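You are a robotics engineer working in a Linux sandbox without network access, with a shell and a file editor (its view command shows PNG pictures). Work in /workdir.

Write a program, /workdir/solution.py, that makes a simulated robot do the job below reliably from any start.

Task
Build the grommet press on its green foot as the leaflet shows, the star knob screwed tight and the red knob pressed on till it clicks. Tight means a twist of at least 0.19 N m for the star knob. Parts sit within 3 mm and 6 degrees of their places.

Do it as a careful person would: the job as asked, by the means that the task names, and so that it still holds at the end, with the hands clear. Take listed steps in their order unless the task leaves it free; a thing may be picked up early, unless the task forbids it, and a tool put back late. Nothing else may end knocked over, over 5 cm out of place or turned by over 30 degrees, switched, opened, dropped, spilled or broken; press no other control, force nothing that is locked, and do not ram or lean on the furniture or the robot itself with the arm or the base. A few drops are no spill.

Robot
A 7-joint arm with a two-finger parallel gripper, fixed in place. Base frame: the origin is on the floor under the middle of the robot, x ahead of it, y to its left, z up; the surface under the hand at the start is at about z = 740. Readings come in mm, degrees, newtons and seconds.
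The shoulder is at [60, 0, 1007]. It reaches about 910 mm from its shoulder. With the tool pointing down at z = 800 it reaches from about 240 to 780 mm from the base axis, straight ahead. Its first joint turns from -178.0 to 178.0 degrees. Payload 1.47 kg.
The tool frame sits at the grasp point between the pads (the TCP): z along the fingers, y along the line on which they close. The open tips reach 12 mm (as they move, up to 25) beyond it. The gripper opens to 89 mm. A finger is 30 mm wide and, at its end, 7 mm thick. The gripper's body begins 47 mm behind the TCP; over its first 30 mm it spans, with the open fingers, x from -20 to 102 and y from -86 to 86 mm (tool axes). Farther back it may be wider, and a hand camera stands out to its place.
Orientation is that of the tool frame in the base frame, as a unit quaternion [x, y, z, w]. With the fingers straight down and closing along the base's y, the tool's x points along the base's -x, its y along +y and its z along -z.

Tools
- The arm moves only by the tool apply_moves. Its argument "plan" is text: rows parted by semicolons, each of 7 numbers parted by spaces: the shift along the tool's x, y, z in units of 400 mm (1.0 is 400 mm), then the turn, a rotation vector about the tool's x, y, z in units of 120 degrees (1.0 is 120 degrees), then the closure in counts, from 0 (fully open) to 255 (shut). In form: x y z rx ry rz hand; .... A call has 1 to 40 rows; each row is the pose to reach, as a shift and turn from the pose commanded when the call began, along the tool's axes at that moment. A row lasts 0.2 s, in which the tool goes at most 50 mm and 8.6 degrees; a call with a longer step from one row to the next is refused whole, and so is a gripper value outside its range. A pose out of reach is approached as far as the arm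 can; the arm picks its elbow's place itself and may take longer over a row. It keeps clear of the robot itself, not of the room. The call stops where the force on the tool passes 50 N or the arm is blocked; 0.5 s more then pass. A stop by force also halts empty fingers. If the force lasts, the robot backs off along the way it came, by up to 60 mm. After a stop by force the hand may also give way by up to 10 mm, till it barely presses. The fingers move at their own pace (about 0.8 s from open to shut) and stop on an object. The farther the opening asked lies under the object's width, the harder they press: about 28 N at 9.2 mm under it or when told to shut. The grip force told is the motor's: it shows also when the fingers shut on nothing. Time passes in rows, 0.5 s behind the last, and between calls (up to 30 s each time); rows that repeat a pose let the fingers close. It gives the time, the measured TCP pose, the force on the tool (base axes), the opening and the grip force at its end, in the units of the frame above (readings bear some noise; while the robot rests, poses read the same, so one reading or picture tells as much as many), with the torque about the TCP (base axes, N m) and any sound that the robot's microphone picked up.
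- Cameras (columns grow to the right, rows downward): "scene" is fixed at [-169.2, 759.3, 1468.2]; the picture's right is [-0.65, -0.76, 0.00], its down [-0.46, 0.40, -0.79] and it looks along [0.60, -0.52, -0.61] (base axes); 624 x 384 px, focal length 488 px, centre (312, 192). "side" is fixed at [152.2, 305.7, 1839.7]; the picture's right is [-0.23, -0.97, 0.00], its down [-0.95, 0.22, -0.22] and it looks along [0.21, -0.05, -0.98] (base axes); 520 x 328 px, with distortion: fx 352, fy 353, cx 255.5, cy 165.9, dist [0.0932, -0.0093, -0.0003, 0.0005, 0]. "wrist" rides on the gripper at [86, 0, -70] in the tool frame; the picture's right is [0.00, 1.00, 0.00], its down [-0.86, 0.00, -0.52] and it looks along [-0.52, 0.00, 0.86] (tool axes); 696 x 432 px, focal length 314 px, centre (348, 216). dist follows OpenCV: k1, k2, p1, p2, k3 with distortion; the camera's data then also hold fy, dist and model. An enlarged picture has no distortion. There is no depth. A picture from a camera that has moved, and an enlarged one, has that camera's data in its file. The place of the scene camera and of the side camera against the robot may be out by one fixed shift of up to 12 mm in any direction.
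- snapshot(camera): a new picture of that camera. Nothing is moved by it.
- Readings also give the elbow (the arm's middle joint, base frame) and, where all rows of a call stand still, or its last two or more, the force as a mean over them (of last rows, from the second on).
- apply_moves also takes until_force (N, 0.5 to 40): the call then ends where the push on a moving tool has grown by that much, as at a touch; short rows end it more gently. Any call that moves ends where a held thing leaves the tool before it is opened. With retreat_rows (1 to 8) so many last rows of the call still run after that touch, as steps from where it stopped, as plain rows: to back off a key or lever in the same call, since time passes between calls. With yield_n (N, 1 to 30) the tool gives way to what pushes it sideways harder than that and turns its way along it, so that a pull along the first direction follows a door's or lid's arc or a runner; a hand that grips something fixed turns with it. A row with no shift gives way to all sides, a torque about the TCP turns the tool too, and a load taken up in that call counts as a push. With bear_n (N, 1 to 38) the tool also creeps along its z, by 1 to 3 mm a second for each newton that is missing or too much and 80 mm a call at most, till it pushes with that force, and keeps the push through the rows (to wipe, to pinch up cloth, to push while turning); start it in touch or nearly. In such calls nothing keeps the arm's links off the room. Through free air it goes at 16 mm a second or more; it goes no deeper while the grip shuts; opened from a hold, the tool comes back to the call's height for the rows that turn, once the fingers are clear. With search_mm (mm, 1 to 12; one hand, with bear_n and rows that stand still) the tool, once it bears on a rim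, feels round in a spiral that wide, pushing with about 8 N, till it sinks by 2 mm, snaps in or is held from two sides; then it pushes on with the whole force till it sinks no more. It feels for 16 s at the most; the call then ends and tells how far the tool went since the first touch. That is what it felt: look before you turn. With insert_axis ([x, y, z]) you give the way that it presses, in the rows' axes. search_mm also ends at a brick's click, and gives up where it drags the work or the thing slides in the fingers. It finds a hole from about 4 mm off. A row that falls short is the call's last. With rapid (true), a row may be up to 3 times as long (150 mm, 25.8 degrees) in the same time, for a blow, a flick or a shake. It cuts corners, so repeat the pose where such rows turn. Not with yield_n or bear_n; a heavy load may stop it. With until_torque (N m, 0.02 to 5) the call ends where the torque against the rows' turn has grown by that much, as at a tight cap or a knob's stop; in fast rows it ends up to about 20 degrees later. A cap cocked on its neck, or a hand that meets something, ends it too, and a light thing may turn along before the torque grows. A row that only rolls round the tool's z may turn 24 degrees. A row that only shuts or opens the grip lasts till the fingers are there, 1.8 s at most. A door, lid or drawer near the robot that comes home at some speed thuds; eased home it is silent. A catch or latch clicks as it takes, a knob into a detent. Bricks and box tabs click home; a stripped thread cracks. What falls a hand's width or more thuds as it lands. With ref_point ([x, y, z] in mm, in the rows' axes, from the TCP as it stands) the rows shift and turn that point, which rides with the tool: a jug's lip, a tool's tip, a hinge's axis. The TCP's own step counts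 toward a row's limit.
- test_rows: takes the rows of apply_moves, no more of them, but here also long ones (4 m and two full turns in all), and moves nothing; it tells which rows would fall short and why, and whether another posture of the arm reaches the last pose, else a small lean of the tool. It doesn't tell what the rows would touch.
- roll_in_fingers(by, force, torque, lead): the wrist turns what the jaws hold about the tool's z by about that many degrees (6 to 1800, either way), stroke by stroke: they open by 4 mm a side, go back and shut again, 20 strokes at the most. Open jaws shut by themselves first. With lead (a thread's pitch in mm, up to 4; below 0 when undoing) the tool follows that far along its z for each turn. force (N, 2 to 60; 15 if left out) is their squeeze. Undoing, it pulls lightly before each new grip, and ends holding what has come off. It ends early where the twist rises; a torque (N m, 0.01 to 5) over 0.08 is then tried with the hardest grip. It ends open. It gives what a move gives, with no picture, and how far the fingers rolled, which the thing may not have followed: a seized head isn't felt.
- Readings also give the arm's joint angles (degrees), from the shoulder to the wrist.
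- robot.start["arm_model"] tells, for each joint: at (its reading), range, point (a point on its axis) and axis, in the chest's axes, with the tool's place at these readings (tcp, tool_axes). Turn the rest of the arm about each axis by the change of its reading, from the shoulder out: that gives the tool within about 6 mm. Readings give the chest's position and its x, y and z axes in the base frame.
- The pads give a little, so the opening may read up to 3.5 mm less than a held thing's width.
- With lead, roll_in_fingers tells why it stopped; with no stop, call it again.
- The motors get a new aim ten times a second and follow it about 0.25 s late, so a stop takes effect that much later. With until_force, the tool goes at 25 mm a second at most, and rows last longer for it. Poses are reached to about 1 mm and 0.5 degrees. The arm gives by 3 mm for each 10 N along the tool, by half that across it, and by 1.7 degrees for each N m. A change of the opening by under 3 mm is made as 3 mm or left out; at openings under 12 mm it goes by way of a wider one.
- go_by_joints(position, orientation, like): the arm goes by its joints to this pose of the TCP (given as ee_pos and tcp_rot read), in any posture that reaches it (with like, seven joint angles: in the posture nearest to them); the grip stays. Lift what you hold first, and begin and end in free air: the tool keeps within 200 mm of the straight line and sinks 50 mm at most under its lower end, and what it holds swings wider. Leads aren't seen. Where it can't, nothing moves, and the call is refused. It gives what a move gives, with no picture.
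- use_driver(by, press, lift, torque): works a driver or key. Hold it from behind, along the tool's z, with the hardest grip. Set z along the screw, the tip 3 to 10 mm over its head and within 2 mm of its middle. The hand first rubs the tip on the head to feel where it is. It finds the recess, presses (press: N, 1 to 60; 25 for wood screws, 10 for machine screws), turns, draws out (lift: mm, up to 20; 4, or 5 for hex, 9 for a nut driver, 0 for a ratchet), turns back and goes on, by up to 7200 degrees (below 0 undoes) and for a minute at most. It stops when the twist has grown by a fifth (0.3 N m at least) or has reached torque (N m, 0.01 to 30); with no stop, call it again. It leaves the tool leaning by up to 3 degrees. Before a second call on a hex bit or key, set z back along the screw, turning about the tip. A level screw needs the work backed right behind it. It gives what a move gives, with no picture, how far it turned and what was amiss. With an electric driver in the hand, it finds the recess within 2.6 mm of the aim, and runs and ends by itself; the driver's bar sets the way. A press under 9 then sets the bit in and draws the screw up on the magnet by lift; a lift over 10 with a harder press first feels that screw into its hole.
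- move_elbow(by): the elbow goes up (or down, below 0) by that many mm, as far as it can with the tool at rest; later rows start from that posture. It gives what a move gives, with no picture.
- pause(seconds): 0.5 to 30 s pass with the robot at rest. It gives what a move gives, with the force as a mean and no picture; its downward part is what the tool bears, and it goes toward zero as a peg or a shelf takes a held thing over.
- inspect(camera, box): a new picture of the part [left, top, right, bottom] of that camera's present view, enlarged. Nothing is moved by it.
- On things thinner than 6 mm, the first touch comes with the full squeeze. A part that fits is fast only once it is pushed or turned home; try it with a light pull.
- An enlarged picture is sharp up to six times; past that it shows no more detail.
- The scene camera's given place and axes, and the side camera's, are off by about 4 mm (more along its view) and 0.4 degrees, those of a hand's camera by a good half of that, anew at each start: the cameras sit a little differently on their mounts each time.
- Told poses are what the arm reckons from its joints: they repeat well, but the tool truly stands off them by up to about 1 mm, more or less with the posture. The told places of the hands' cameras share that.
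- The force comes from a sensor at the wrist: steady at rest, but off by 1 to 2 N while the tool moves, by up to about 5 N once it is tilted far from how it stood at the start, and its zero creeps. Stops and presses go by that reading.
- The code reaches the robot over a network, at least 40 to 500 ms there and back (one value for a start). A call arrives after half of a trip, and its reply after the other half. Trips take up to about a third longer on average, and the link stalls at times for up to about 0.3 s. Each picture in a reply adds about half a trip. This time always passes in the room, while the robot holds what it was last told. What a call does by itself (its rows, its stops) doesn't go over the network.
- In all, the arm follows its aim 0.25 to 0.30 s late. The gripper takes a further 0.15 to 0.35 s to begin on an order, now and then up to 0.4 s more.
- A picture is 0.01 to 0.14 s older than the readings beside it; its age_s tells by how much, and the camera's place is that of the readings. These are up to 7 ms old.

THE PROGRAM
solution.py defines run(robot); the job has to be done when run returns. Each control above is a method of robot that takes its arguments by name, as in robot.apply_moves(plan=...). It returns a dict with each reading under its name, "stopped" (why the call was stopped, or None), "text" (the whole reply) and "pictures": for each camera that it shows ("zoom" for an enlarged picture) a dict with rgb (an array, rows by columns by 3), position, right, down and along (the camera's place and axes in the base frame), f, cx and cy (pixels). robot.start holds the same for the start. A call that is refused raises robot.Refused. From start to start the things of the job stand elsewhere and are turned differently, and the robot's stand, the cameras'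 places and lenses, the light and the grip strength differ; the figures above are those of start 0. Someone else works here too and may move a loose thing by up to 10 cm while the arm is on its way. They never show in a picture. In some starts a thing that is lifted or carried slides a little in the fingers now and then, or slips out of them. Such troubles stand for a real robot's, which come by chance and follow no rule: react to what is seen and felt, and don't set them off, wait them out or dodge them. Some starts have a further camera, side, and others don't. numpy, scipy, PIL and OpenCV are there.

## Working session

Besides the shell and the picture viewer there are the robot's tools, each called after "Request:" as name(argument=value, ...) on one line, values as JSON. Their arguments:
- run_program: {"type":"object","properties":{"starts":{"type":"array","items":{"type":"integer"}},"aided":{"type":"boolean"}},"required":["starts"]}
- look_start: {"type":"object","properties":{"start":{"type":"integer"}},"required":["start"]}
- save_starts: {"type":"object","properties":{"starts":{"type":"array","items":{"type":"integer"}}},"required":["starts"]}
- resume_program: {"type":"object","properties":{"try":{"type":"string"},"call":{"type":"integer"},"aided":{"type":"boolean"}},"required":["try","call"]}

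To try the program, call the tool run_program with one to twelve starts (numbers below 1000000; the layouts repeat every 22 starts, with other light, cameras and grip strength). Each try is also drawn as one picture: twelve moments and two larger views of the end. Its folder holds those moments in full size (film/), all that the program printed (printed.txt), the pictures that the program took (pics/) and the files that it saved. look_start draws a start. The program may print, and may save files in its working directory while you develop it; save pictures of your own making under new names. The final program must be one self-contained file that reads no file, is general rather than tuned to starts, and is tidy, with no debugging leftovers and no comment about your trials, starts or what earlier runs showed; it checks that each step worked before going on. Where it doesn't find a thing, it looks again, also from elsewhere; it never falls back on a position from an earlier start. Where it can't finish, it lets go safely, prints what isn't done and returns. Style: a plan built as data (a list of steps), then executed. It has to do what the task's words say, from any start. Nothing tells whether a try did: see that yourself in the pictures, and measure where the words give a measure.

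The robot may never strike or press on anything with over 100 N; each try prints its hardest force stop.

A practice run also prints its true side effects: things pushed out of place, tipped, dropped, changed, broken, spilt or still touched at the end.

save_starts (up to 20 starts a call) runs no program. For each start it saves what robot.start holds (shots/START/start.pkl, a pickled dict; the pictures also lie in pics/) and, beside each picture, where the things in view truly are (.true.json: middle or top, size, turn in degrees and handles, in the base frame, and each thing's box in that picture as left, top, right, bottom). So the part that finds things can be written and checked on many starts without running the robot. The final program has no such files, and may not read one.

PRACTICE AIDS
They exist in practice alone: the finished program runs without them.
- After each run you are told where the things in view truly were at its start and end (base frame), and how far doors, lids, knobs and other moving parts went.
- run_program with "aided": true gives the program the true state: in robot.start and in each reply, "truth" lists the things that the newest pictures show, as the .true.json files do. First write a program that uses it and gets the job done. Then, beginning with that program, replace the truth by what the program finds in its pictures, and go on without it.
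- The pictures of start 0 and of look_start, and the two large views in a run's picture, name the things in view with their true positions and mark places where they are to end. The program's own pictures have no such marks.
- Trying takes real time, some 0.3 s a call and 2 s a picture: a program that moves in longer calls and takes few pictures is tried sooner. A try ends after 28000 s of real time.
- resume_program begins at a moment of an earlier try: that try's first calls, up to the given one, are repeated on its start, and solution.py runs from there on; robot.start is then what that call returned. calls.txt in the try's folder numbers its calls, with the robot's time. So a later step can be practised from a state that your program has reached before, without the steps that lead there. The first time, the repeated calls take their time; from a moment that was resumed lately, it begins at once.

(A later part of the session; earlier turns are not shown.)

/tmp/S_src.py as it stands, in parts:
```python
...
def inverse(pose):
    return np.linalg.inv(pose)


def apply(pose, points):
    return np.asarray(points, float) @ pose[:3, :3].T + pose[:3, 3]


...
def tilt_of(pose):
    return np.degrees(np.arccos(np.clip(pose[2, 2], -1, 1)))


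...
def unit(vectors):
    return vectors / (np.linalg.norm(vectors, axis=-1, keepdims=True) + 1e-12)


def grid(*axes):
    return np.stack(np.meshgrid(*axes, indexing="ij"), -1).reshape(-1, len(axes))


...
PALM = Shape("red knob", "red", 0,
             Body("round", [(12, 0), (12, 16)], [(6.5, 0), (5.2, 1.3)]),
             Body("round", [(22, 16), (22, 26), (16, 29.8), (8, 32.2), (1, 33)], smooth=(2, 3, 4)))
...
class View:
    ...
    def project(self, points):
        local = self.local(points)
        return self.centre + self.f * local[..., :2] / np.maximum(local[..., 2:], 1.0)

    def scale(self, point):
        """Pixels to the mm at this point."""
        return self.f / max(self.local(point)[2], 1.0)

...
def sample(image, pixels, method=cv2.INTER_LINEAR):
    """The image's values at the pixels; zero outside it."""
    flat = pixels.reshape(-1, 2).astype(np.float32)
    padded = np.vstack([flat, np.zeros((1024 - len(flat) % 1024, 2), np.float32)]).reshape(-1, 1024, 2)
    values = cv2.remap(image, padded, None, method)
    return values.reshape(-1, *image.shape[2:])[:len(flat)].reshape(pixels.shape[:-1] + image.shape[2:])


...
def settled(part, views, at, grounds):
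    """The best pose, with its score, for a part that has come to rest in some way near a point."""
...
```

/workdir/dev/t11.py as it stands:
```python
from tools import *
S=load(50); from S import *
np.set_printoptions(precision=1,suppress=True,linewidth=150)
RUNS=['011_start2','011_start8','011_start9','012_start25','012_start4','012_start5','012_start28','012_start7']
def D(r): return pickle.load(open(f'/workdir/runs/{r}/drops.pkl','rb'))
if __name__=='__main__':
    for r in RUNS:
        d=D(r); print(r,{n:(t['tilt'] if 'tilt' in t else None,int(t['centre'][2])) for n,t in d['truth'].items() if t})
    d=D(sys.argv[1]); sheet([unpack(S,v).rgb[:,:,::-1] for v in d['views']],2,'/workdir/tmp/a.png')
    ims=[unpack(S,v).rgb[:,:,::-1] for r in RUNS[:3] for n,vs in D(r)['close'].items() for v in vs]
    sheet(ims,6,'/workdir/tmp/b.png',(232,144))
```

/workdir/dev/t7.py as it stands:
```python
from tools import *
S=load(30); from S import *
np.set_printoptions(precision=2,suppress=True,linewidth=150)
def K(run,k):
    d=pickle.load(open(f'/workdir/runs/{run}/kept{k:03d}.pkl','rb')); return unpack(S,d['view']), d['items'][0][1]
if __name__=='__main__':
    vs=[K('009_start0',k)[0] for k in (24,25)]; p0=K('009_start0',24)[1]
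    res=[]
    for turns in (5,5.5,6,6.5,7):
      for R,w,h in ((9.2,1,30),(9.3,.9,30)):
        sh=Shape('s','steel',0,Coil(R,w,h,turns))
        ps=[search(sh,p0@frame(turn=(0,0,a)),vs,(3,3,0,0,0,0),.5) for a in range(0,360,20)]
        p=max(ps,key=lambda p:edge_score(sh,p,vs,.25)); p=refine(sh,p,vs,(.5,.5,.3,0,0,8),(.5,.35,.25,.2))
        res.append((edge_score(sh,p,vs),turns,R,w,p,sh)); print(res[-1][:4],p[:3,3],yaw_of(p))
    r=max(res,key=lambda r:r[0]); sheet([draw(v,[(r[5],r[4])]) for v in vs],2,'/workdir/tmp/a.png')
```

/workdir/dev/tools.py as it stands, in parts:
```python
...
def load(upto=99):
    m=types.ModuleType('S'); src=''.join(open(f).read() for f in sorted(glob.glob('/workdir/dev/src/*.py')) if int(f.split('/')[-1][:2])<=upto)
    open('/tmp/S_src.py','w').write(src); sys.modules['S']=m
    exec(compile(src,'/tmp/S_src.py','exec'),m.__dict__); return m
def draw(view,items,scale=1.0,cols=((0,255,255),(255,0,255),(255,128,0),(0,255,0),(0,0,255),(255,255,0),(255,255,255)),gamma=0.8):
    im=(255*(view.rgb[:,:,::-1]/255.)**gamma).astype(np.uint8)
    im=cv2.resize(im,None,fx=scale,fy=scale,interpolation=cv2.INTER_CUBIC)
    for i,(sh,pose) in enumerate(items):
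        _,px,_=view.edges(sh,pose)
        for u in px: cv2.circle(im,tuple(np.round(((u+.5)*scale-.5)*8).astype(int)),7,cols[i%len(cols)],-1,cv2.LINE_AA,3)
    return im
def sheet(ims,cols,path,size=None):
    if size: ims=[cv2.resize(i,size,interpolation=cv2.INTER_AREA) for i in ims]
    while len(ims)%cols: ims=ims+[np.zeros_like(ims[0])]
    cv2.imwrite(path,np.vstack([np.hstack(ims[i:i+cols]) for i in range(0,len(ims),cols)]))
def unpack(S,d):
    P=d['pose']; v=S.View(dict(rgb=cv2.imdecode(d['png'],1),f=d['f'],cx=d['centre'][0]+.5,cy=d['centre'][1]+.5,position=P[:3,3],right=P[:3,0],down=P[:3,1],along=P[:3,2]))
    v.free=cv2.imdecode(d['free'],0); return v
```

View /workdir/tmp/a.png

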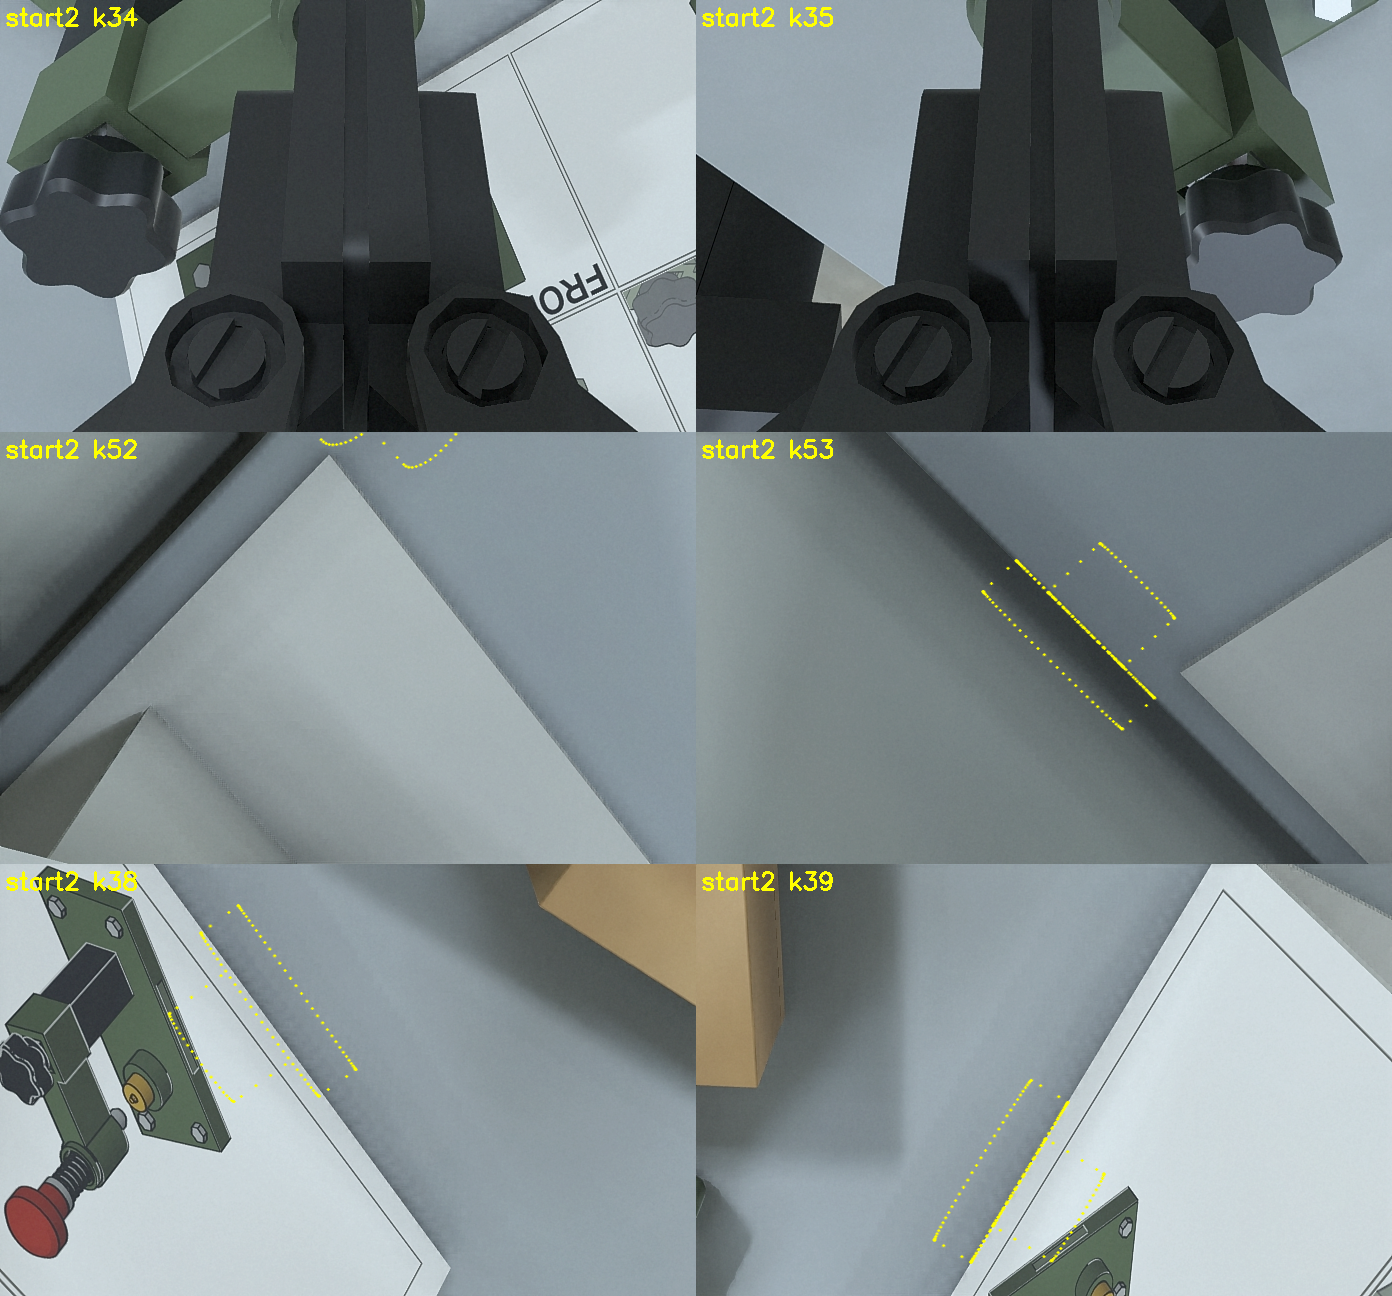

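```bash
cd /workdir/runs; cut -c1-230 016_start3/log.txt | grep -v "^looked" | sed -n '1,135p'
```

```text
foot [0.76 0.42]
calibrate [519.75  39.43 740.  ] 89.91 [0.75 0.79 0.73 0.74]
finds holder [1.58 1.08 1.02] [[516.35 275.77 758.  ]]
finds red knob [1.53 1.04 0.67] [[452.   439.82 756.5 ]]
finds head [1.42 0.74 0.71] [[ 539.92 -119.49  759.5 ] [ 793.86 -467.48  759.5 ]]
finds riser [1.48 0.95 0.72] [[ 456.89 -201.15  772.  ] [ 617.93 -147.06  772.  ]]
finds star knob [1.61 0.81 0.67] [[ 616.88 -150.91  752.  ] [602.07 643.18 752.  ]]
finds spring [0.98 0.65 0.57] [[602.38 194.64 755.  ] [ 555.68 -126.24  755.  ] [643.   321.07 755.  ]]
== die t=48 at [ 390.6  181.  1079.8] F [-0.1  0.1 -0.1] T [-0.02 -0.01  0.01] op 88.7 gf 0 j [  73  -25  -35  117  -14   84 -103]
grasp die 25.16 roll -5.68 lean 0.00 0.00 to tilt 0.00 hold [ 0.    0.   41.15] width 22 40 slack 217.05
measure die [498.34 251.85 762.02] -125.86 moved [-0.44  0.39  0.02] score 0.75 k0
measure die [498.52 251.91 762.02] -125.86 moved [ 0.18  0.06 -0.  ] score 0.71 k1
width 21.50 miss [-0.43 -0.07 -0.33] [-0.02  0.11 -0.34] t=72 at [498.1 251.8 803.5] F [0.1  0.13 0.13] T [-0.04 -0.01  0.01] op 21.5 gf 28 j [ 67  26 -38 119  23  43 -11]
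in hand die [[-0.04 -0.12 -0.2  -0.05] [-0.04 -0.12 -0.2  -0.05] [ 2.29 -0.12 -2.82  4.48]] [0.83 0.83 0.65] k2
target foot [-0.04  0.1  -0.1 ] 0.03 0.73 k3
inserted [-0.27  0.25 -0.18] [0.22 0.03 0.32] t=81 at [519.8 119.3 799.4] F [-4.8 -1.9  9.1] T [-0.14  0.06  0.01] op 21.5 gf 28 j [ 52  20 -38 127  20  38 -60]  None
seated die [ 0.72 -0.64 -1.86] [-0.03 -0.03 -0.  ] 0.86 k4
== riser t=95 at [ 466.7  105.7 1079.5] F [-0.1 -0.1 -0.2] T [ 0.01 -0.02  0.01] op 34.5 gf 0 j [ 14 -11   0 111   0  81   0]
grasp riser 13.81 roll 23.05 lean 0.00 0.00 to tilt 0.00 hold [ 0.    0.   72.85] width 32 50 slack 254.86
measure riser [ 456.65 -201.32  739.88] 85.79 moved [-0.24 -0.16 -0.12] score 0.82 k5
measure riser [ 456.4  -201.14  739.84] 86.07 moved [-0.24  0.18 -0.04] score 0.80 k6
width 31.90 miss [ 0.45 -0.77 -0.31] [ 0.11 -0.    0.2 ] t=109 at [ 456.9 -200.4  813. ] F [ 0.05  0.15 -0.04] T [-0.01 -0.01  0.01] op 31.9 gf 28 j [ -7  10 -20 133   6  37 -27]
in hand riser [[ 0.    0.31 -0.3  -0.03] [ 0.    0.31 -0.3  -0.03] [-0.06  0.25 -0.23 -0.04]] [0.86 0.86 0.86] k7
target foot [-0.07  0.12 -0.04] 0.02 0.68 k8
TROUBLE the part slipped out of the fingers t=122 at [520.5  39.6 897.9] F [ 0.3 -0.1 -0.3] T [0.01 0.03 0.01] op 0.0 gf 22 j [  9   3  -4 125   0  52   4]
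sighting riser [519.28  39.63 789.59] tilt 0.02 score 0.66 [k9 k10]
== riser t=165 at [572.3  76.  969.2] F [-0.2  0.  -0.2] T [-0.01 -0.04  0.01] op 0.0 gf 23 j [ 18   9 -11 106   2  65 -28]
== head t=165 at [572.3  76.  969.2] F [-0.2  0.  -0.2] T [-0.01 -0.04  0.01] op 0.0 gf 23 j [ 18   9 -11 106   2  65 -28]
grasp head 26.07 roll 96.82 lean 0.00 0.00 to tilt 0.00 hold [41.    0.   31.35] width 22 40 slack 230.34
measure head [ 535.13 -158.69  739.83] 83.52 moved [ 0.11  0.42 -0.17] score 0.78 k11
measure head [ 535.01 -158.9   739.77] 83.51 moved [-0.13 -0.22 -0.06] score 0.71 k12
width 22.00 miss [ 1.25 -0.18 -0.18] [-0.07  0.25 -0.  ] t=179 at [ 539.6 -116.9  771.3] F [-0.23  0.07  0.04] T [ 0.07 -0.01  0.04] op 22.0 gf 28 j [   1   23  -15  123   11   35 -105]
TROUBLE the part slipped out of the fingers t=182 at [535.6 -86.4 854.8] F [-0.3  0.4 -0.3] T [-0.07 -0.05  0.01] op 0.0 gf 23 j [  5  11 -16 123   4  46 -98]
sighting head [520.55  79.93 838.09] tilt 0.04 score 0.22 [k13 k14]
finds head [1.47 1.37 1.23 1.20] [[ 548.54 -106.77  759.5 ] [558.42 -79.42 759.5 ] [ 537.94 -136.13  758.  ]]
sighting head [ 548.29 -106.26  759.37] tilt 0.00 score 0.75 [k15 k16]
== head t=246 at [592.1 -59.4 969.2] F [-0.1  0.1  0. ] T [-0.03 -0.03  0.01] op 0.0 gf 22 j [-24  13  20 101  -5  67 -50]
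grasp head 26.13 roll 86.32 lean 0.00 0.00 to tilt 0.00 hold [41.   -0.   31.35] width 22 40 slack 225.00
measure head [ 537.16 -144.84  739.87] 74.07 moved [-0.24 -0.18 -0.01] score 0.78 k17
measure head [ 537.21 -144.77  739.85] 74.06 moved [ 0.06  0.07 -0.01] score 0.72 k18
width 22.00 miss [ 0.57 -0.34 -0.4 ] [-0.32  0.04  0.23] t=269 at [ 548.3 -104.7  771.6] F [-0.3   0.19  0.46] T [ 0.08 -0.05  0.04] op 22.0 gf 28 j [-31  25  19 122 -14  35 -76]
in hand head [[ 0.03 -0.11 -0.27 -0.13] [ 0.03 -0.11 -0.27 -0.13] [-0.01 -0.11 -0.23 -0.1 ]] [0.70 0.70 0.71] k19
target foot [0. 0. 0.] 0.00 0.00 k20
inserted [-0.46 -0.48 -0.25] [-0.15  0.5  -0.11] t=282 at [520.4  80.8 851.4] F [-3.9 -0.1  4.9] T [-0.23  0.06 -0.09] op 22.0 gf 28 j [-20  10  31 127  -8  44 -74]  None
seated head [ 0.66 -0.1  -0.89] [0.04 0.22 0.05] 0.64 k21
== star knob t=291 at [521.   80.4 970.1] F [-0.2  0.3 -0.4] T [-0.06 -0.03  0.  ] op 34.5 gf 0 j [-21   0  31 117   0  64 -80]
grasp star knob 26.46 roll 15.24 lean 0.00 0.00 to tilt 0.00 hold [ 0.    0.   30.54] width 37.50 55.50 slack 147.85
measure star knob [ 621.89 -157.98  739.99] 54.97 moved [ 5.01 -7.08 -0.01] score 0.08 k22
TROUBLE the star knob isn't where it was seen t=298 at [ 617.6 -151.1  810. ] F [-0.39  0.17 -0.05] T [-0.04 -0.06  0.01] op 55.7 gf 0 j [-26  32  12 101  -8  48 -10]
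sighting star knob [519.06  39.45 871.22] tilt 0.01 score 0.19 [k23 k24]
finds star knob [1.64 1.42 1.25 1.21] [[ 650.29 -189.33  752.  ] [587.27 642.8  759.06] [312.92 633.04 752.  ]]
sighting star knob [ 650.91 -189.44  751.76] tilt 0.00 score 0.74 [k25 k26]
== star knob t=353 at [ 587.7 -202.5  968.9] F [0.  0.2 0. ] T [-0.04 -0.02  0.01] op 55.7 gf 0 j [-28  18   9  93  -3  68 149]
grasp star knob 26.47 roll 11.33 lean 0.00 0.00 to tilt 0.00 hold [ 0.    0.   30.54] width 37.50 55.50 slack 104.30
measure star knob [ 650.67 -189.19  739.78] -6.53 moved [-0.24  0.26  0.02] score 0.77 k27
measure star knob [ 650.68 -189.16  739.87] -6.48 moved [0.01 0.03 0.09] score 0.76 k28
width 36.00 miss [-0.75  0.33 -0.1 ] [-0.35 -0.1  -0.05] t=370 at [ 649.9 -189.4  770.5] F [-0.15  0.34  0.21] T [-0.06 -0.07  0.  ] op 36.0 gf 28 j [-42  48  31  88 -29  53   6]
in hand star knob [[ 0.04  0.35  0.62 -0.03] [ 0.04  0.35  0.62 -0.03] [ 0.01  0.2   0.64 -0.01]] [0.74 0.74 0.72] k29
target foot [-0.04 -0.01  0.19] 0.06 0.65 k30
inserted [ 0.11 -0.08  9.39] [0.12 0.02 0.01] t=381 at [519.1  39.3 893.6] F [-0.8  1.   2. ] T [-0.09 -0.06  0.  ] op 36.0 gf 28 j [-52   7  58 125  -7  51 -20] stopped in row 4: the force on the tool  None
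screw t=447 at [520.1  40.4 889.6] F [-0.05  0.    0.29] T [-0.03 -0.04  0.01] op 54.5 gf 0 j [ -3   4   9 126  -1  50 146] {'stopped': None, 'fingers rolled': 1070.0, 'strokes': 7}
screw t=514 at [520.6  40.2 886.9] F [0.11 0.07 0.21] T [-0.04 -0.02  0.  ] op 54.5 gf 0 j [  5   4  -1 126   1  50 154] {'stopped': None, 'fingers rolled': 910.0, 'strokes': 6}
screw t=539 at [519.8  39.8 886.2] F [-0.08  0.61  0.12] T [-0.08 -0.03  0.01] op 54.5 gf 0 j [  4   4   1 127   1  49  94] {'stopped': 'the twist at the wrist rose to the torque asked for', 'fingers rolled': 133.0, 'strokes': 3}
seated star knob [ 0.14 -0.05  0.27] [0.01 0.01 0.14] 0.73 k31
== spring t=547 at [519.8  39.8 970.2] F [-0.1  0.3  0.2] T [-0.07 -0.03  0.  ] op 49.3 gf 0 j [  4  -2   1 118   0  63  95]
grasp spring 25.81 roll 40.26 lean 0.00 0.00 to tilt 0.00 hold [ 0.    0.   33.42] width 20.60 38.60 slack 148.51
measure spring [603.41 195.66 739.99] 27.30 moved [ 1.03  1.02 -0.01] score 0.63 k32
measure spring [602.55 193.92 740.12] 27.30 moved [-0.86 -1.74  0.12] score 0.70 k33
width 20.30 miss [1.39 0.06 0.24] [0.1  0.06 0.25] t=562 at [603.3 195.1 773.3] F [0.02 0.49 0.29] T [-0.08  0.01  0.01] op 20.3 gf 28 j [  7  36  15 102 -12  44 -32]
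in hand spring [[-0.05  0.46 -0.19  0.01] [-0.05  0.46 -0.19  0.01] [-1.6   0.    1.4  -7.57]] [0.75 0.75 0.68] k34
target head [ 0.47  0.17 -0.02] -0.23 0.61 k35
inserted [ 0.83  0.28 -0.75] [-0.33 -0.1   0.06] t=571 at [522.3 120.7 886.6] F [-1.  -0.9  5.6] T [-0.17 -0.01  0.  ] op 20.3 gf 28 j [  3   7  12 122  -2  51  -1]  None
seated spring [ 0.59  0.8  -2.21] [   0.     -0.02 -143.97] 0.77 k36
== ram t=580 at [522.  120.4 970.3] F [0.2 0.4 0.3] T [-0.08  0.01  0.  ] op 32.5 gf 0 j [  3   2  12 115   0  64  -3]
grasp ram 17.88 roll 6.79 lean 0.00 0.00 to tilt 0.00 hold [-0.    0.   98.25] width 24 42 slack 156.91
measure ram [533.69 300.61 745.  ] -125.86 moved [-0.23  0.52  0.  ] score 0.74 k37
measure ram [533.5  300.44 745.  ] -125.86 moved [-0.2  -0.17 -0.  ] score 0.73 k38
width 23.50 miss [ 0.87 -0.27 -0.25] [ 0.25  0.33 -0.12] t=593 at [534.  301.2 843.5] F [-0.04  0.4   0.3 ] T [-0.06 -0.01  0.01] op 23.5 gf 28 j [ 16  26  18 105 -10  50   0]
in hand ram [[-0.01  0.45  0.02 -0.08] [-0.01  0.45  0.02 -0.08] [ 0.8   0.18 -0.24 -1.33]] [0.70 0.70 0.72] k39
target head [ 0.38  0.18 -0.01] -0.22 0.62 k40
inserted [-0.52  0.86 -0.77] [ 0.38  0.03 -0.03] t=608 at [521.4 120.3 899.7] F [-2.3  0.4  4.7] T [-0.03  0.08 -0.01] op 23.5 gf 28 j [  4   6  11 122  -2  52   1]  None
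seated ram [-0.95 -0.2  -1.49] [-0.03 -0.03  0.  ] 0.59 k41
== red knob t=618 at [521.1 120.  969.8] F [-0.01  0.21  0.34] T [-0.03 -0.02  0.01] op 35.7 gf 0 j [  4   1  11 115   0  64   0]
grasp red knob 26.58 roll -3.30 lean 0.00 0.00 to tilt 0.00 hold [ 0.    0.   32.69] width 44 62 slack 135.60
measure red knob [451.16 438.91 740.12] 0.00 moved [-0.84 -0.9   0.12] score 0.86 k42
measure red knob [451.25 439.1  740.1 ] 0.00 moved [ 0.1   0.19 -0.02] score 0.74 k43
width 43.50 miss [ 0.17  0.74 -0.01] [-0.04  0.11 -0.13] t=631 at [451.9 438.7 772.8] F [0.05 0.31 0.59] T [-0.06  0.02  0.  ] op 43.5 gf 28 j [ 31  39  20  98 -18  46  14]
in hand red knob [[ 0.01  0.03 -0.    0.03] [ 0.01  0.03 -0.    0.03] [-1.62 -0.07  2.12 -0.02]] [0.57 0.57 0.75] k44
target ram [ 0.07 -0.06 -0.01] 0.00 0.32 k45
inserted [0.42 0.5  3.52] [ 0.23  0.05 -0.14] t=644 at [519.  119.1 923.6] F [0.6 1.1 1. ] T [-0.05 -0.04  0.01] op 42.3 gf 25 j [  3   3  11 120   0  56   0] stopped in row 5: the force on the tool  None
click 22 [ 1.29 -0.13  1.1 ] t=659 at [521.1 119.3 948.1] F [-0.6  0.2  1.8] T [-0.04 -0.01  0.01] op 0.0 gf 23 j [  4   2  11 118   0  60   0] None stopped in row 21: the force on the tool
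click 32 [ 1.69  0.67 -0.5 ] t=664 at [521.5 120.1 946.5] F [-6.  -1.5 31.5] T [-0.16  0.33  0.  ] op 0.0 gf 22 j [  4   2  11 118   0  59   0] snap 
TROUBLE the arm didn't reach its pose t=665 at [517.  119.  951.6] F [-0.1  0.3  0.4] T [-0.05 -0.04  0.01] op 0.0 gf 22 j [  4   2  11 117   0  62   0]
sighting red knob [519.11 118.73 903.45] tilt 0.00 score 0.00 [k46 k47]
finds red knob [0.98 0.93 0.85 0.80] [[646.25 -15.27 761.81] [ 842.27 -132.24  761.81] [653.54 244.37 761.81]]
sighting red knob [643.29  -8.67 752.48] tilt 66.03 score 0.38 [k48 k49]
sighting red knob [ 831.39 -149.46  753.48] tilt 63.80 score 0.56 [k50 k51]
== red knob t=748 at [ 660.  -184.3 1049.4] F [-0.1  0.3  0.2] T [-0.06 -0.03  0.  ] op 0.0 gf 23 j [-23  35  11  56  -6  90  85]
grasp red knob none
grasp red knob none
grasp red knob none
grasp red knob none
grasp red knob none
TROUBLE there's no room to take the red knob t=748 at [ 660.  -184.3 1049.4] F [-0.1  0.3  0.2] T [-0.06 -0.03  0.  ] op 0.0 gf 23 j [-23  35  11  56  -6  90  85]
sighting red knob [519.11 118.73 903.45] tilt 0.00 score 0.00 [k52 k53]
finds red knob [1.20 1.04 0.87 0.83] [[567.43 109.69 758.83] [573.42 136.25 758.83]]
sighting red knob [578.08  83.86 768.02] tilt 70.12 score 0.42 [k54 k55]
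sighting red knob [568.   134.74 754.32] tilt 69.05 score 0.42 [k56 k57]
finds red knob [1.10 1.03 0.99 0.89] [[567.77 106.47 758.83] [564.88 133.45 761.81]]
sighting red knob [578.14  83.49 767.83] tilt 70.15 score 0.42 [k58 k59]
== red knob t=848 at [610.4  58.8 970.1] F [-0.3  0.   0.5] T [-0.01 -0.06  0.  ] op 0.0 gf 22 j [ 15  16 -11  96   3  68  52]
grasp red knob none
grasp red knob none
grasp red knob 9.79 roll -8.85 lean 5.00 17.15 to tilt 58.00 hold [-12.08  -0.    21.1 ] width 44 62 slack 178.07
measure red knob [592.87  91.08 762.22] 166.22 moved [-0.79  7.6  -0.01] score 0.24 k60
TROUBLE the red knob isn't where it was seen t=883 at [577.6  82.9 839.6] F [-0.23 -0.03  0.52] T [-0.01 -0.04  0.  ] op 62.3 gf 0 j [ 11  22  -3 108   2  54   8]
sighting red knob [520.49 120.26 906.95] tilt 0.04 score 0.77 [k61 k62]
== red knob t=922 at [565.3 164.1 969.9] F [-0.3  0.   0.7] T [-0.02 -0.07  0.01] op 62.3 gf 0 j [ 24  12  -6 102   1  66 -28]
click 22 [ 1.43  0.52 -0.85] t=934 at [521.9 120.8 947.1] F [-0.7  0.3  1.2] T [-0.06 -0.07  0.01] op 0.0 gf 22 j [ 22   2  -7 117   1  60 -30] None stopped in row 24: the force on the tool
click 32 [ 2.13  0.42 -1.45] t=939 at [522.6 120.7 946.5] F [-5.1 -1.1 29.4] T [-0.24  0.26  0.01] op 0.0 gf 22 j [ 22   2  -7 118   0  59 -30] None 
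click 40 [ 3.93  1.12 -0.65] t=943 at [524.4 121.4 947.3] F [-1.7 -0.1  5. ] T [-0.04  0.02  0.02] op 0.0 gf 22 j [ 22   3  -7 117   0  59 -30] None stopped in row 16: the force on the tool
click 40 [ 3.93  0.52 -1.25] t=947 at [524.4 120.8 946.7] F [-6.  -1.3 31.8] T [-0.23  0.33  0.01] op 0.0 gf 22 j [ 21   3  -7 118   0  59 -30] None 
TROUBLE the arm didn't reach its pose t=948 at [517.1 119.5 952.3] F [-0.4  0.2  0.5] T [-0.04 -0.08  0.01] op 0.0 gf 22 j [ 21   2  -7 117   0  62 -30]
sighting red knob [519.11 118.73 903.45] tilt 0.00 score 0.00 [k63 k64]
finds red knob [0.96 0.90 0.85 0.83] [[645.92 -16.46 761.81] [ 840.58 -130.65  761.81] [651.27 243.37 761.81]]
sighting red knob [645.34  -9.66 750.04] tilt 65.86 score 0.33 [k65 k66]
sighting red knob [ 830.26 -113.59  758.85] tilt 58.10 score 0.46 [k67 k68]
finds red knob [0.96 0.90 0.85 0.83] [[645.92 -16.46 761.81] [ 840.58 -130.65  761.81] [651.27 243.37 761.81]]
sighting red knob [644.26 -18.8  749.95] tilt 65.73 score 0.35 [k69 k70]
== red knob t=1052 at [615.7  39.8 970.1] F [-0.7  0.   0.2] T [-0.01 -0.11  0.02] op 0.0 gf 21 j [ -10   17   16   95   -5   68 -111]
grasp red knob none
grasp red knob none
grasp red knob none
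grasp red knob none
grasp red knob none
```

```bash
cd /workdir/dev; cat t12.py t14.py ringfit.py; grep -n -i "50 N\|passes\|force stop" ../runs/016_start3/calls.txt | head; head -c 1500 ../runs/016_start3/calls.txt
```

```text
from t11 import *
import time
P={s.name:s for s in RESTS}
def yaw_range(shape,pose):
    if 5<tilt_of(pose)<175 or shape is SPRING: return 180
    return shape.period/2
def settle(shape,views,at,ground=0):
    found=[]
    step=max(1.5,shape.radius/22)
    for turn in RESTS[shape]:
        rest=standing(*at[:2],0,ground)@shape.resting(turn)
        pose=search(shape,rest,views,(10,10,0,0,0,yaw_range(shape,rest)),step)
        t=yaw_range(shape,rest)
        spins=range(0,360,45) if shape is SPRING else [0]
        ps=[fitted(shape,pose@frame(turn=(0,0,a)),views,(2.5,2.5,0,0,0,min(t,6)),0.7,spread=(1,1,0.4,1,1,min(t,4))) for a in spins]
        sc=[edge_score(shape,p,views,0.25) for p in ps]
        found.append((max(sc),ps[int(np.argmax(sc))]))
    return found
if __name__=='__main__':
  rng=np.random.default_rng(0); ims=[]
  for r in RUNS:
    d=D(r)
    for n,vs in d['close'].items():
        if len(sys.argv)>1 and n.split()[0] not in sys.argv[1:]: continue
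        shape=P[n]; views=[unpack(S,v) for v in vs]; t=d['truth'][n]; t0=time.time()
        f=settle(shape,views,np.array(t['centre'])+rng.uniform(-5,5,3))
        ch=Chart(views,t['centre'],30)
        sc,p=max(f,key=lambda x:x[0])
        print(r,n,'true',t.get('tilt'),'got %.0f'%tilt_of(p),'err',apply(p,shape.middle)-t['centre'],' '.join('%.2f/%.2f'%(s,ch.likeness(shape,q)) for s,q in f),'%.1fs'%(time.time()-t0),flush=True)
        ims+=[draw(v,[(shape,p)]) for v in views]
  sheet(ims[:24],4,'/workdir/tmp/a.png',(348,216))
from t12 import *
class B(Bench):
    def on_table(s,pts): return Bench.on_table(s,pts)&(np.abs(apply(inverse(s.site),pts)[...,:2]-[48,0])<[258,548]).all(-1)
    def __init__(s,d): s.d=d; s.poses={}
    @property
    def site(s): return s.d['site']
for r in RUNS[int(sys.argv[1])::2]:
    d=D(r); b=B(d); b.poses[LEAFLET]=d['poses']['leaflet']
    for n,shape in P.items():
        t=d['truth'][n]
        if shape.tint!='steel' or t['centre'][2]<700: continue
        t0=time.time()
        views=[unpack(S,v) for v in d['views']]
        ch=Chart(views,d['site'][:3,3],620)
        for s in (FOOT,HOLDER)+((LEAFLET,) if shape.tint=='steel' else ()): ch.cover(s,d['poses'][s.name])
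        for m,o in P.items():
            if m!=n and d['truth'][m]['centre'][2]>700:
                c=np.array(d['truth'][m]['centre']); 
                for v in views:
                    cv2.circle(v.free,tuple(int(x) for x in v.project(c)),int(min(o.radius,40)*v.scale(c)),0,-1)
        if shape.tint=='steel': ch.confine(ch.cells[b.on_table(ch.cells)][::7])
        out=[]
        for turn in RESTS[shape]:
            rest=shape.resting(turn); per=2*yaw_range(shape,rest)
            for sc,g in ch.guesses(shape,rest,0 if shape.radius<35 and turn==(0,0,0) else min(per,180),3,b.on_table):
                y=yaw_range(shape,rest)
                ps=[search(shape,nudged(shape,g,turn=(0,0,a)),views,(6,6,0,0,0,y if shape.radius<45 else min(y,10)),2) for a in ((0,180) if shape.radius>45 and y else (0,))]
                e=[edge_score(shape,p,views,0.8) for p in ps]; p=ps[int(np.argmax(e))]
                out.append((sc+max(e),sc,max(e),np.linalg.norm(apply(p,shape.middle)[:2]-t['centre'][:2]),tilt_of(p)))
        out.sort(reverse=True); good=[o for o in out if o[3]<10]; bad=[o for o in out if o[3]>30]
        f=lambda o:'%.2f+%.2f d%.0f t%.0f'%o[0][1:] if o else '-'
        print(r,n,t.get('tilt'),'| top',f(out),'| good',f(good),'| bad',f(bad),'%.1fs'%(time.time()-t0),flush=True)

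sheet([cv2.addWeighted(v.rgb[:,:,::-1]*v.free[...,None],1,np.dstack([m['steel']*0,m['steel']*0,m['steel']*v.free*255]).astype(np.uint8),.7,0) for v,m in zip(views,ch.tints)],2,'/workdir/tmp/a%s.png'%sys.argv[1])
from t7 import *
def ringfit(shape,pose,views,reach=1.0):
    """per ring: change of size and height"""
    for bi,b in enumerate(shape.bodies):
        for ri,(size,z) in enumerate(np.vstack([b.outer,b.bore])):
            cur=np.array([size,z,b.longer,0.]); n=0
            for rc in (reach,reach*.6,reach*.4,.25):
                A=[];B=[];W=[]
                for v in views:
                    eye=apply(inverse(pose),v.eye); L=b.longer
                    def pts(c):
                        b.longer=c[2]; p,t=b.outline(c[0],c[1],96); b.longer=L; return p+[c[3],0,0],t
                    p0,_=b.outline(size,z,96)
                    steps=np.r_[.3,.7,np.arange(1.2,150,1.)]
                    seen=shape.depth(p0[:,None]+steps[:,None]*unit(eye-p0)[:,None]).max(1)<.05
                    p,t=pts(cur); px=v.project(apply(pose,p)); al=unit(v.project(apply(pose,p+.1*t))-px); nr=al[:,::-1]*[1,-1]
                    seen&=v.shows(px)
                    if seen.sum()<2: continue
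                    sc=v.scale(apply(pose,p.mean(0))); off,w=edge_offsets(v,px[seen],nr[seen],max(1.2,rc*sc))
                    J=np.stack([((v.project(apply(pose,pts(cur+d*.01)[0]))-px)*nr).sum(1)/.01/sc for d in np.eye(4)],1)
                    A.append(J[seen]);B.append(off/sc);W.append(w)
                if not A: break
                A=np.vstack(A);B=np.concatenate(B);W=np.concatenate(W); d=np.zeros(4); n=len(B)
                for _ in range(5):
                    w=W/(1+((B-A@d)/(.5*rc))**2); d=np.linalg.solve(A.T@(w[:,None]*A)+np.diag([.05,.05,.05 if b.longer else 1e6,.05]),A.T@(w*B))
                cur+=d
            if n: print(' body',bi,'ring',ri,(float(size),float(z)),'->',cur,'n',n,'w %.2f'%w.mean())
1 0.1 s snapshot
2 0.3 s snapshot
3 0.5 s snapshot
4 2.1 s apply_moves
5 4.8 s apply_moves
6 4.9 s snapshot
7 5.2 s inspect
8 6.9 s apply_moves
9 9.1 s apply_moves
10 9.2 s inspect
11 10.5 s apply_moves
12 13.9 s apply_moves
13 14.1 s inspect
14 15.3 s apply_moves
15 18.8 s apply_moves
16 18.9 s inspect
17 20.1 s apply_moves
18 23.6 s apply_moves
19 23.7 s inspect
20 25.6 s apply_moves
21 28.3 s apply_moves
22 28.4 s snapshot
23 29.5 s apply_moves
24 33.4 s apply_moves
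25 33.5 s snapshot
26 34.6 s apply_moves
27 41.4 s apply_moves
28 42.9 s apply_moves
29 43.0 s snapshot
30 44.1 s apply_moves
31 48.0 s apply_moves
32 48.1 s snapshot
33 64.0 s apply_moves
34 66.3 s apply_moves
35 66.4 s inspect
36 67.6 s apply_moves
37 68.7 s apply_moves
38 70.1 s apply_moves
39 70.2 s inspect
40 72.3 s apply_moves
41 73.9 s apply_moves
42 77.0 s apply_moves
43 77.1 s inspect
44 77.5 s inspect
45 78.7 s apply_moves
46 79.7 s apply_moves
47 81.4 s apply_moves
48 83.7 s apply_moves
49 85.7 s apply_moves
50 85.8 s inspect
51 88.1 s apply_moves
52 90.8 s apply_moves
53 93.0 s apply_moves
54 94.7 s go_by_joints
55 100.9 s apply_moves
56 102.6 s apply_moves
57 102.7 s inspect
58 104.0 s apply_moves
59 105.1 s apply_moves
60 106.5 s apply_moves
61 106.6 s inspect
62 108.6 s apply_moves
63 109.6 s apply_moves
64 116.4 s apply_moves
65 116.5 s inspect
66 116.8 s inspect
67 118.1 s apply_moves
68 119.1 s apply_moves
69 121.6 s apply_moves
70 122.9 s apply_moves
71 124.9 s apply_moves
72 126.7 s apply_mo
```

```bash
cd /workdir/dev; cat > t16.py <<'E'
from tools import *
S=load(50); from S import *
ims=[]
for run,k in (('016_start3',44),('016_start3',43),('016_start3',42),('016_start1',53)):
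    d=pickle.load(open(f'/workdir/runs/{run}/kept{k:03d}.pkl','rb')); v=unpack(S,d['view']); p=d['items'][0][1]
    c=v.project(apply(p,PALM.middle)); im=draw(v,[(PALM,p)],2.0); x,y=(2*c).astype(int); h=int(2*v.scale(apply(p,PALM.middle))*32)
    im=cv2.copyMakeBorder(im,h,h,h,h,0)[y:y+2*h,x:x+2*h]; ims.append(cv2.resize(im,(700,700)))
sheet(ims,2,'/workdir/tmp/a.png')
E
python3 t16.py
```

```text
(no output)
```

View /workdir/tmp/a.png

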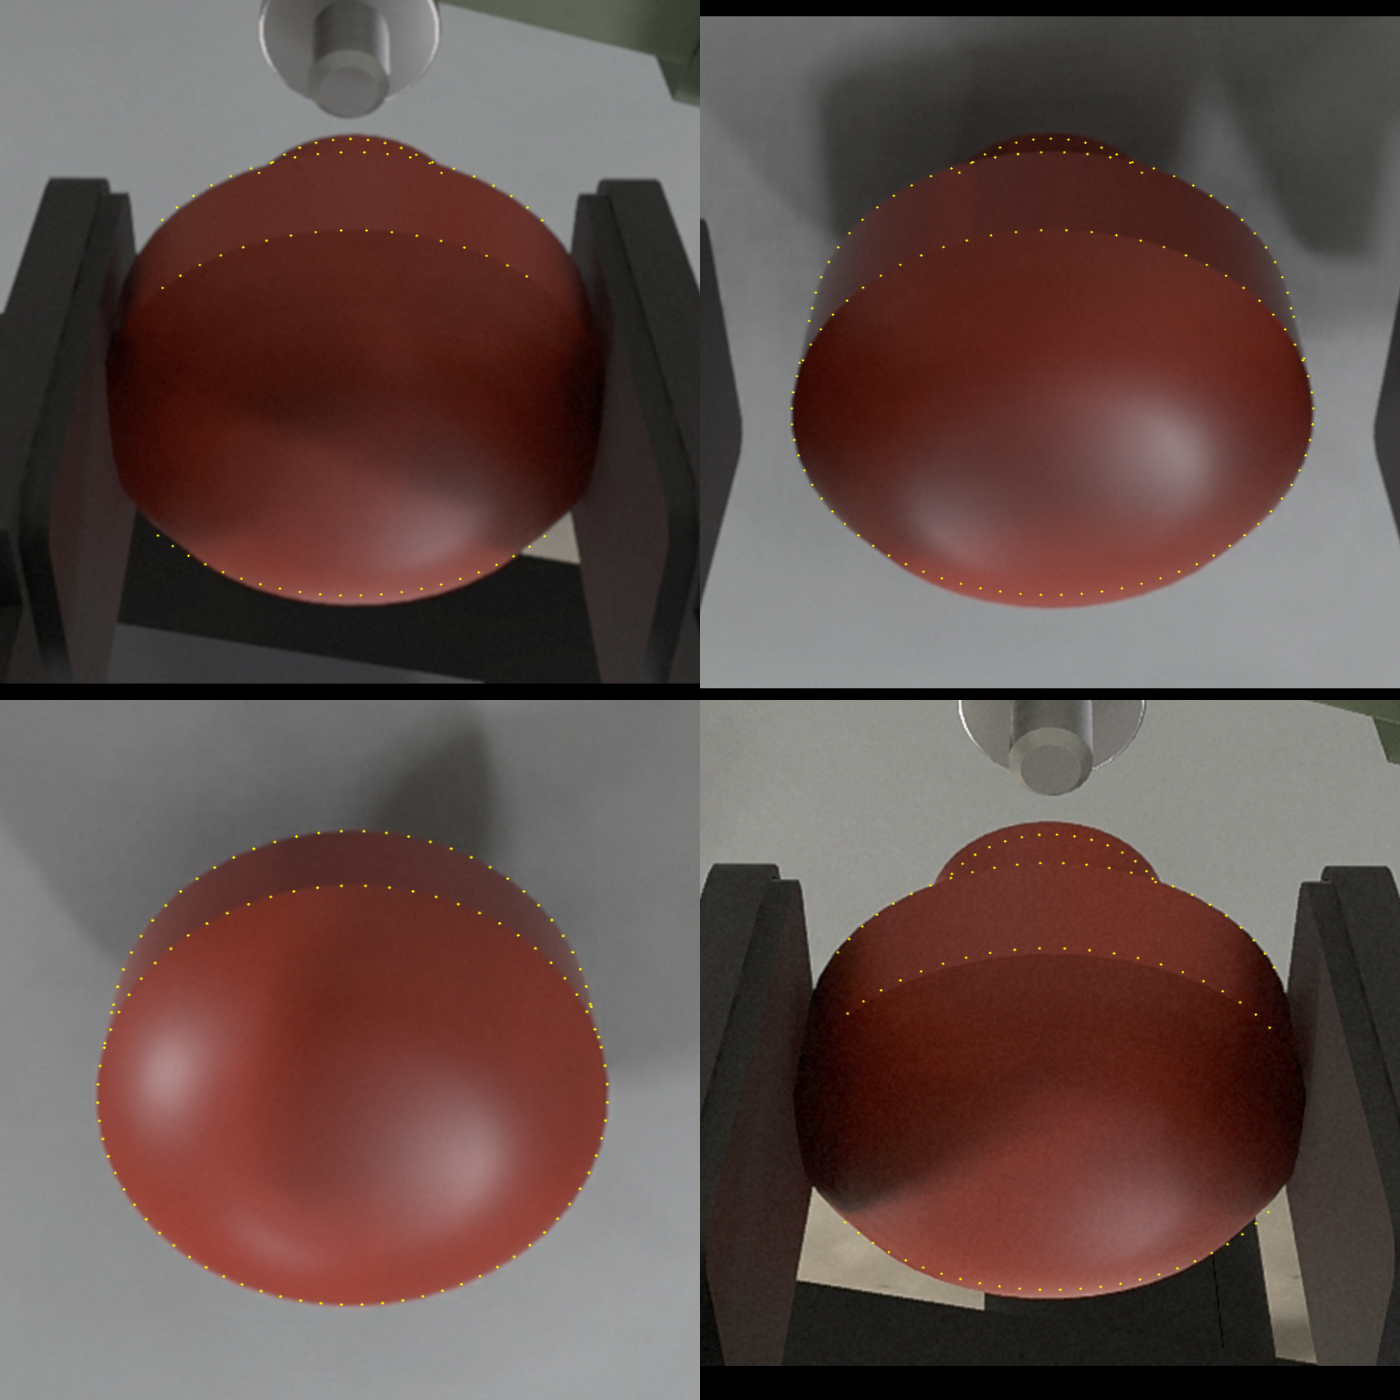

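```bash
cd /workdir/dev; cat t11.py; cat > t17.py <<'E'
from t11 import *
# support function of the red silhouette, in the knob's frame
views=[]
for run,ks in (('016_start3',(42,43,44)),('016_start2',(30,31)),('016_start1',(45,46,49,50,51,52))):
    for k in ks:
        d=pickle.load(open(f'/workdir/runs/{run}/kept{k:03d}.pkl','rb')); views.append((f'{run}k{k}',unpack(S,d['view']),d['items'][0][1]))
for r in RUNS:
    d=D(r)
    if 'red knob' in d['close']:
        vs=[unpack(S,v) for v in d['close']['red knob']]; sc,p=settled(PALM,vs,np.array(d['truth']['red knob']['centre']),[0])
        views+=[(r,v,p) for v in vs]
rs=np.arange(0,23,0.25); zs=np.arange(24,36,0.1); ang=np.arange(0,360,5.)
G=grid(rs,zs,ang); P=np.stack([G[:,0]*np.cos(np.radians(G[:,2])),G[:,0]*np.sin(np.radians(G[:,2])),G[:,1]],1)
for n,v,p in views:
    l=np.log(cv2.GaussianBlur(v.rgb.astype(np.float32),(0,0),.7)+6); red=((l[...,0]-l[...,1])>0.25)|(v.free==0)
    red=cv2.morphologyEx(red.astype(np.uint8),cv2.MORPH_CLOSE,np.ones((15,15),np.uint8))
    cs,_=cv2.findContours(red,cv2.RETR_EXTERNAL,cv2.CHAIN_APPROX_NONE); cv2.drawContours(red,cs,-1,1,-1)
    ins=(sample(red,v.project(apply(p,P)),cv2.INTER_NEAREST)>0).reshape(len(rs),len(zs),len(ang)).all(2)
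    top=[zs[np.argmin(row)] if not row.all() else 36 for row in ins]
    e=apply(inverse(p),v.eye)-[0,0,26]
    print(n,'tilt %.0f elev %.0f'%(tilt_of(p),np.degrees(np.arcsin(unit(e)[2]))),' '.join('%.1f'%top[int(r*4)] for r in (0,4,8,12,14,16,18,19,20,21)))
E
python3 t17.py
```

```text
from tools import *
S=load(50); from S import *
np.set_printoptions(precision=1,suppress=True,linewidth=150)
RUNS=['011_start2','011_start8','011_start9','012_start25','012_start4','012_start5','012_start28','012_start7']
def D(r): return pickle.load(open(f'/workdir/runs/{r}/drops.pkl','rb'))
if __name__=='__main__':
    for r in RUNS:
        d=D(r); print(r,{n:(t['tilt'] if 'tilt' in t else None,int(t['centre'][2])) for n,t in d['truth'].items() if t})
    d=D(sys.argv[1]); sheet([unpack(S,v).rgb[:,:,::-1] for v in d['views']],2,'/workdir/tmp/a.png')
    ims=[unpack(S,v).rgb[:,:,::-1] for r in RUNS[:3] for n,vs in D(r)['close'].items() for v in vs]
    sheet(ims,6,'/workdir/tmp/b.png',(232,144))
016_start3k42 tilt 0 elev 55 36.0 36.0 36.0 36.0 35.3 33.1 30.8 29.7 28.6 27.5
016_start3k43 tilt 0 elev 42 36.0 36.0 36.0 34.3 32.9 31.5 30.0 29.1 28.1 27.0
016_start3k44 tilt 0 elev 42 36.0 36.0 36.0 34.2 32.9 31.5 29.7 28.7 27.6 26.8
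016_start2k30 tilt 0 elev 65 36.0 36.0 36.0 36.0 36.0 34.9 31.8 30.2 28.6 27.0
016_start2k31 tilt 0 elev 57 36.0 36.0 36.0 36.0 35.0 32.7 30.3 29.1 27.8 26.6
016_start1k45 tilt 0 elev 66 36.0 36.0 36.0 36.0 36.0 36.0 33.9 32.2 30.6 28.9
016_start1k46 tilt 0 elev 55 36.0 36.0 36.0 36.0 35.9 33.8 31.7 30.6 29.5 28.4
016_start1k49 tilt 58 elev 34 36.0 36.0 36.0 33.8 32.6 31.4 30.1 29.3 28.3 27.3
016_start1k50 tilt 58 elev 10 34.3 33.7 33.2 32.3 31.8 31.4 30.3 29.4 28.3 27.1
016_start1k51 tilt 58 elev 37 36.0 36.0 36.0 34.1 32.8 31.5 30.2 29.4 28.5 27.4
016_start1k52 tilt 58 elev 39 36.0 36.0 36.0 34.0 32.7 31.5 30.2 29.4 28.3 26.4
011_start2 tilt 179 elev -62 36.0 36.0 36.0 36.0 36.0 36.0 33.3 28.9 24.9 24.0
011_start2 tilt 179 elev -63 36.0 36.0 36.0 36.0 36.0 36.0 36.0 34.2 31.9 28.3
011_start8 tilt 179 elev -62 36.0 36.0 36.0 36.0 36.0 36.0 35.1 32.8 30.6 28.3
011_start8 tilt 179 elev -63 36.0 36.0 36.0 36.0 36.0 36.0 36.0 34.2 31.8 29.4
011_start9 tilt 180 elev -63 36.0 36.0 36.0 36.0 36.0 36.0 35.1 31.0 26.9 24.0
011_start9 tilt 180 elev -62 36.0 36.0 36.0 36.0 36.0 36.0 35.6 33.4 31.1 28.9
012_start25 tilt 180 elev -62 36.0 36.0 36.0 36.0 36.0 36.0 35.9 33.6 31.4 29.1
012_start25 tilt 180 elev -62 36.0 36.0 36.0 36.0 36.0 36.0 35.7 33.6 31.2 28.3
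012_start4 tilt 76 elev -5 24.0 24.0 24.0 24.0 24.0 24.0 24.0 24.0 24.0 24.0
012_start4 tilt 76 elev 33 24.0 24.0 24.0 24.0 24.0 24.0 24.0 24.0 24.0 24.0
012_start5 tilt 179 elev -64 36.0 36.0 36.0 36.0 36.0 36.0 36.0 34.9 32.5 30.1
012_start5 tilt 179 elev -63 36.0 36.0 36.0 36.0 36.0 36.0 35.1 32.7 30.4 28.1
012_start28 tilt 180 elev -63 36.0 36.0 36.0 36.0 36.0 36.0 34.6 30.6 26.3 24.0
012_start28 tilt 180 elev -62 36.0 36.0 36.0 36.0 36.0 36.0 34.0 30.1 25.8 24.0
```

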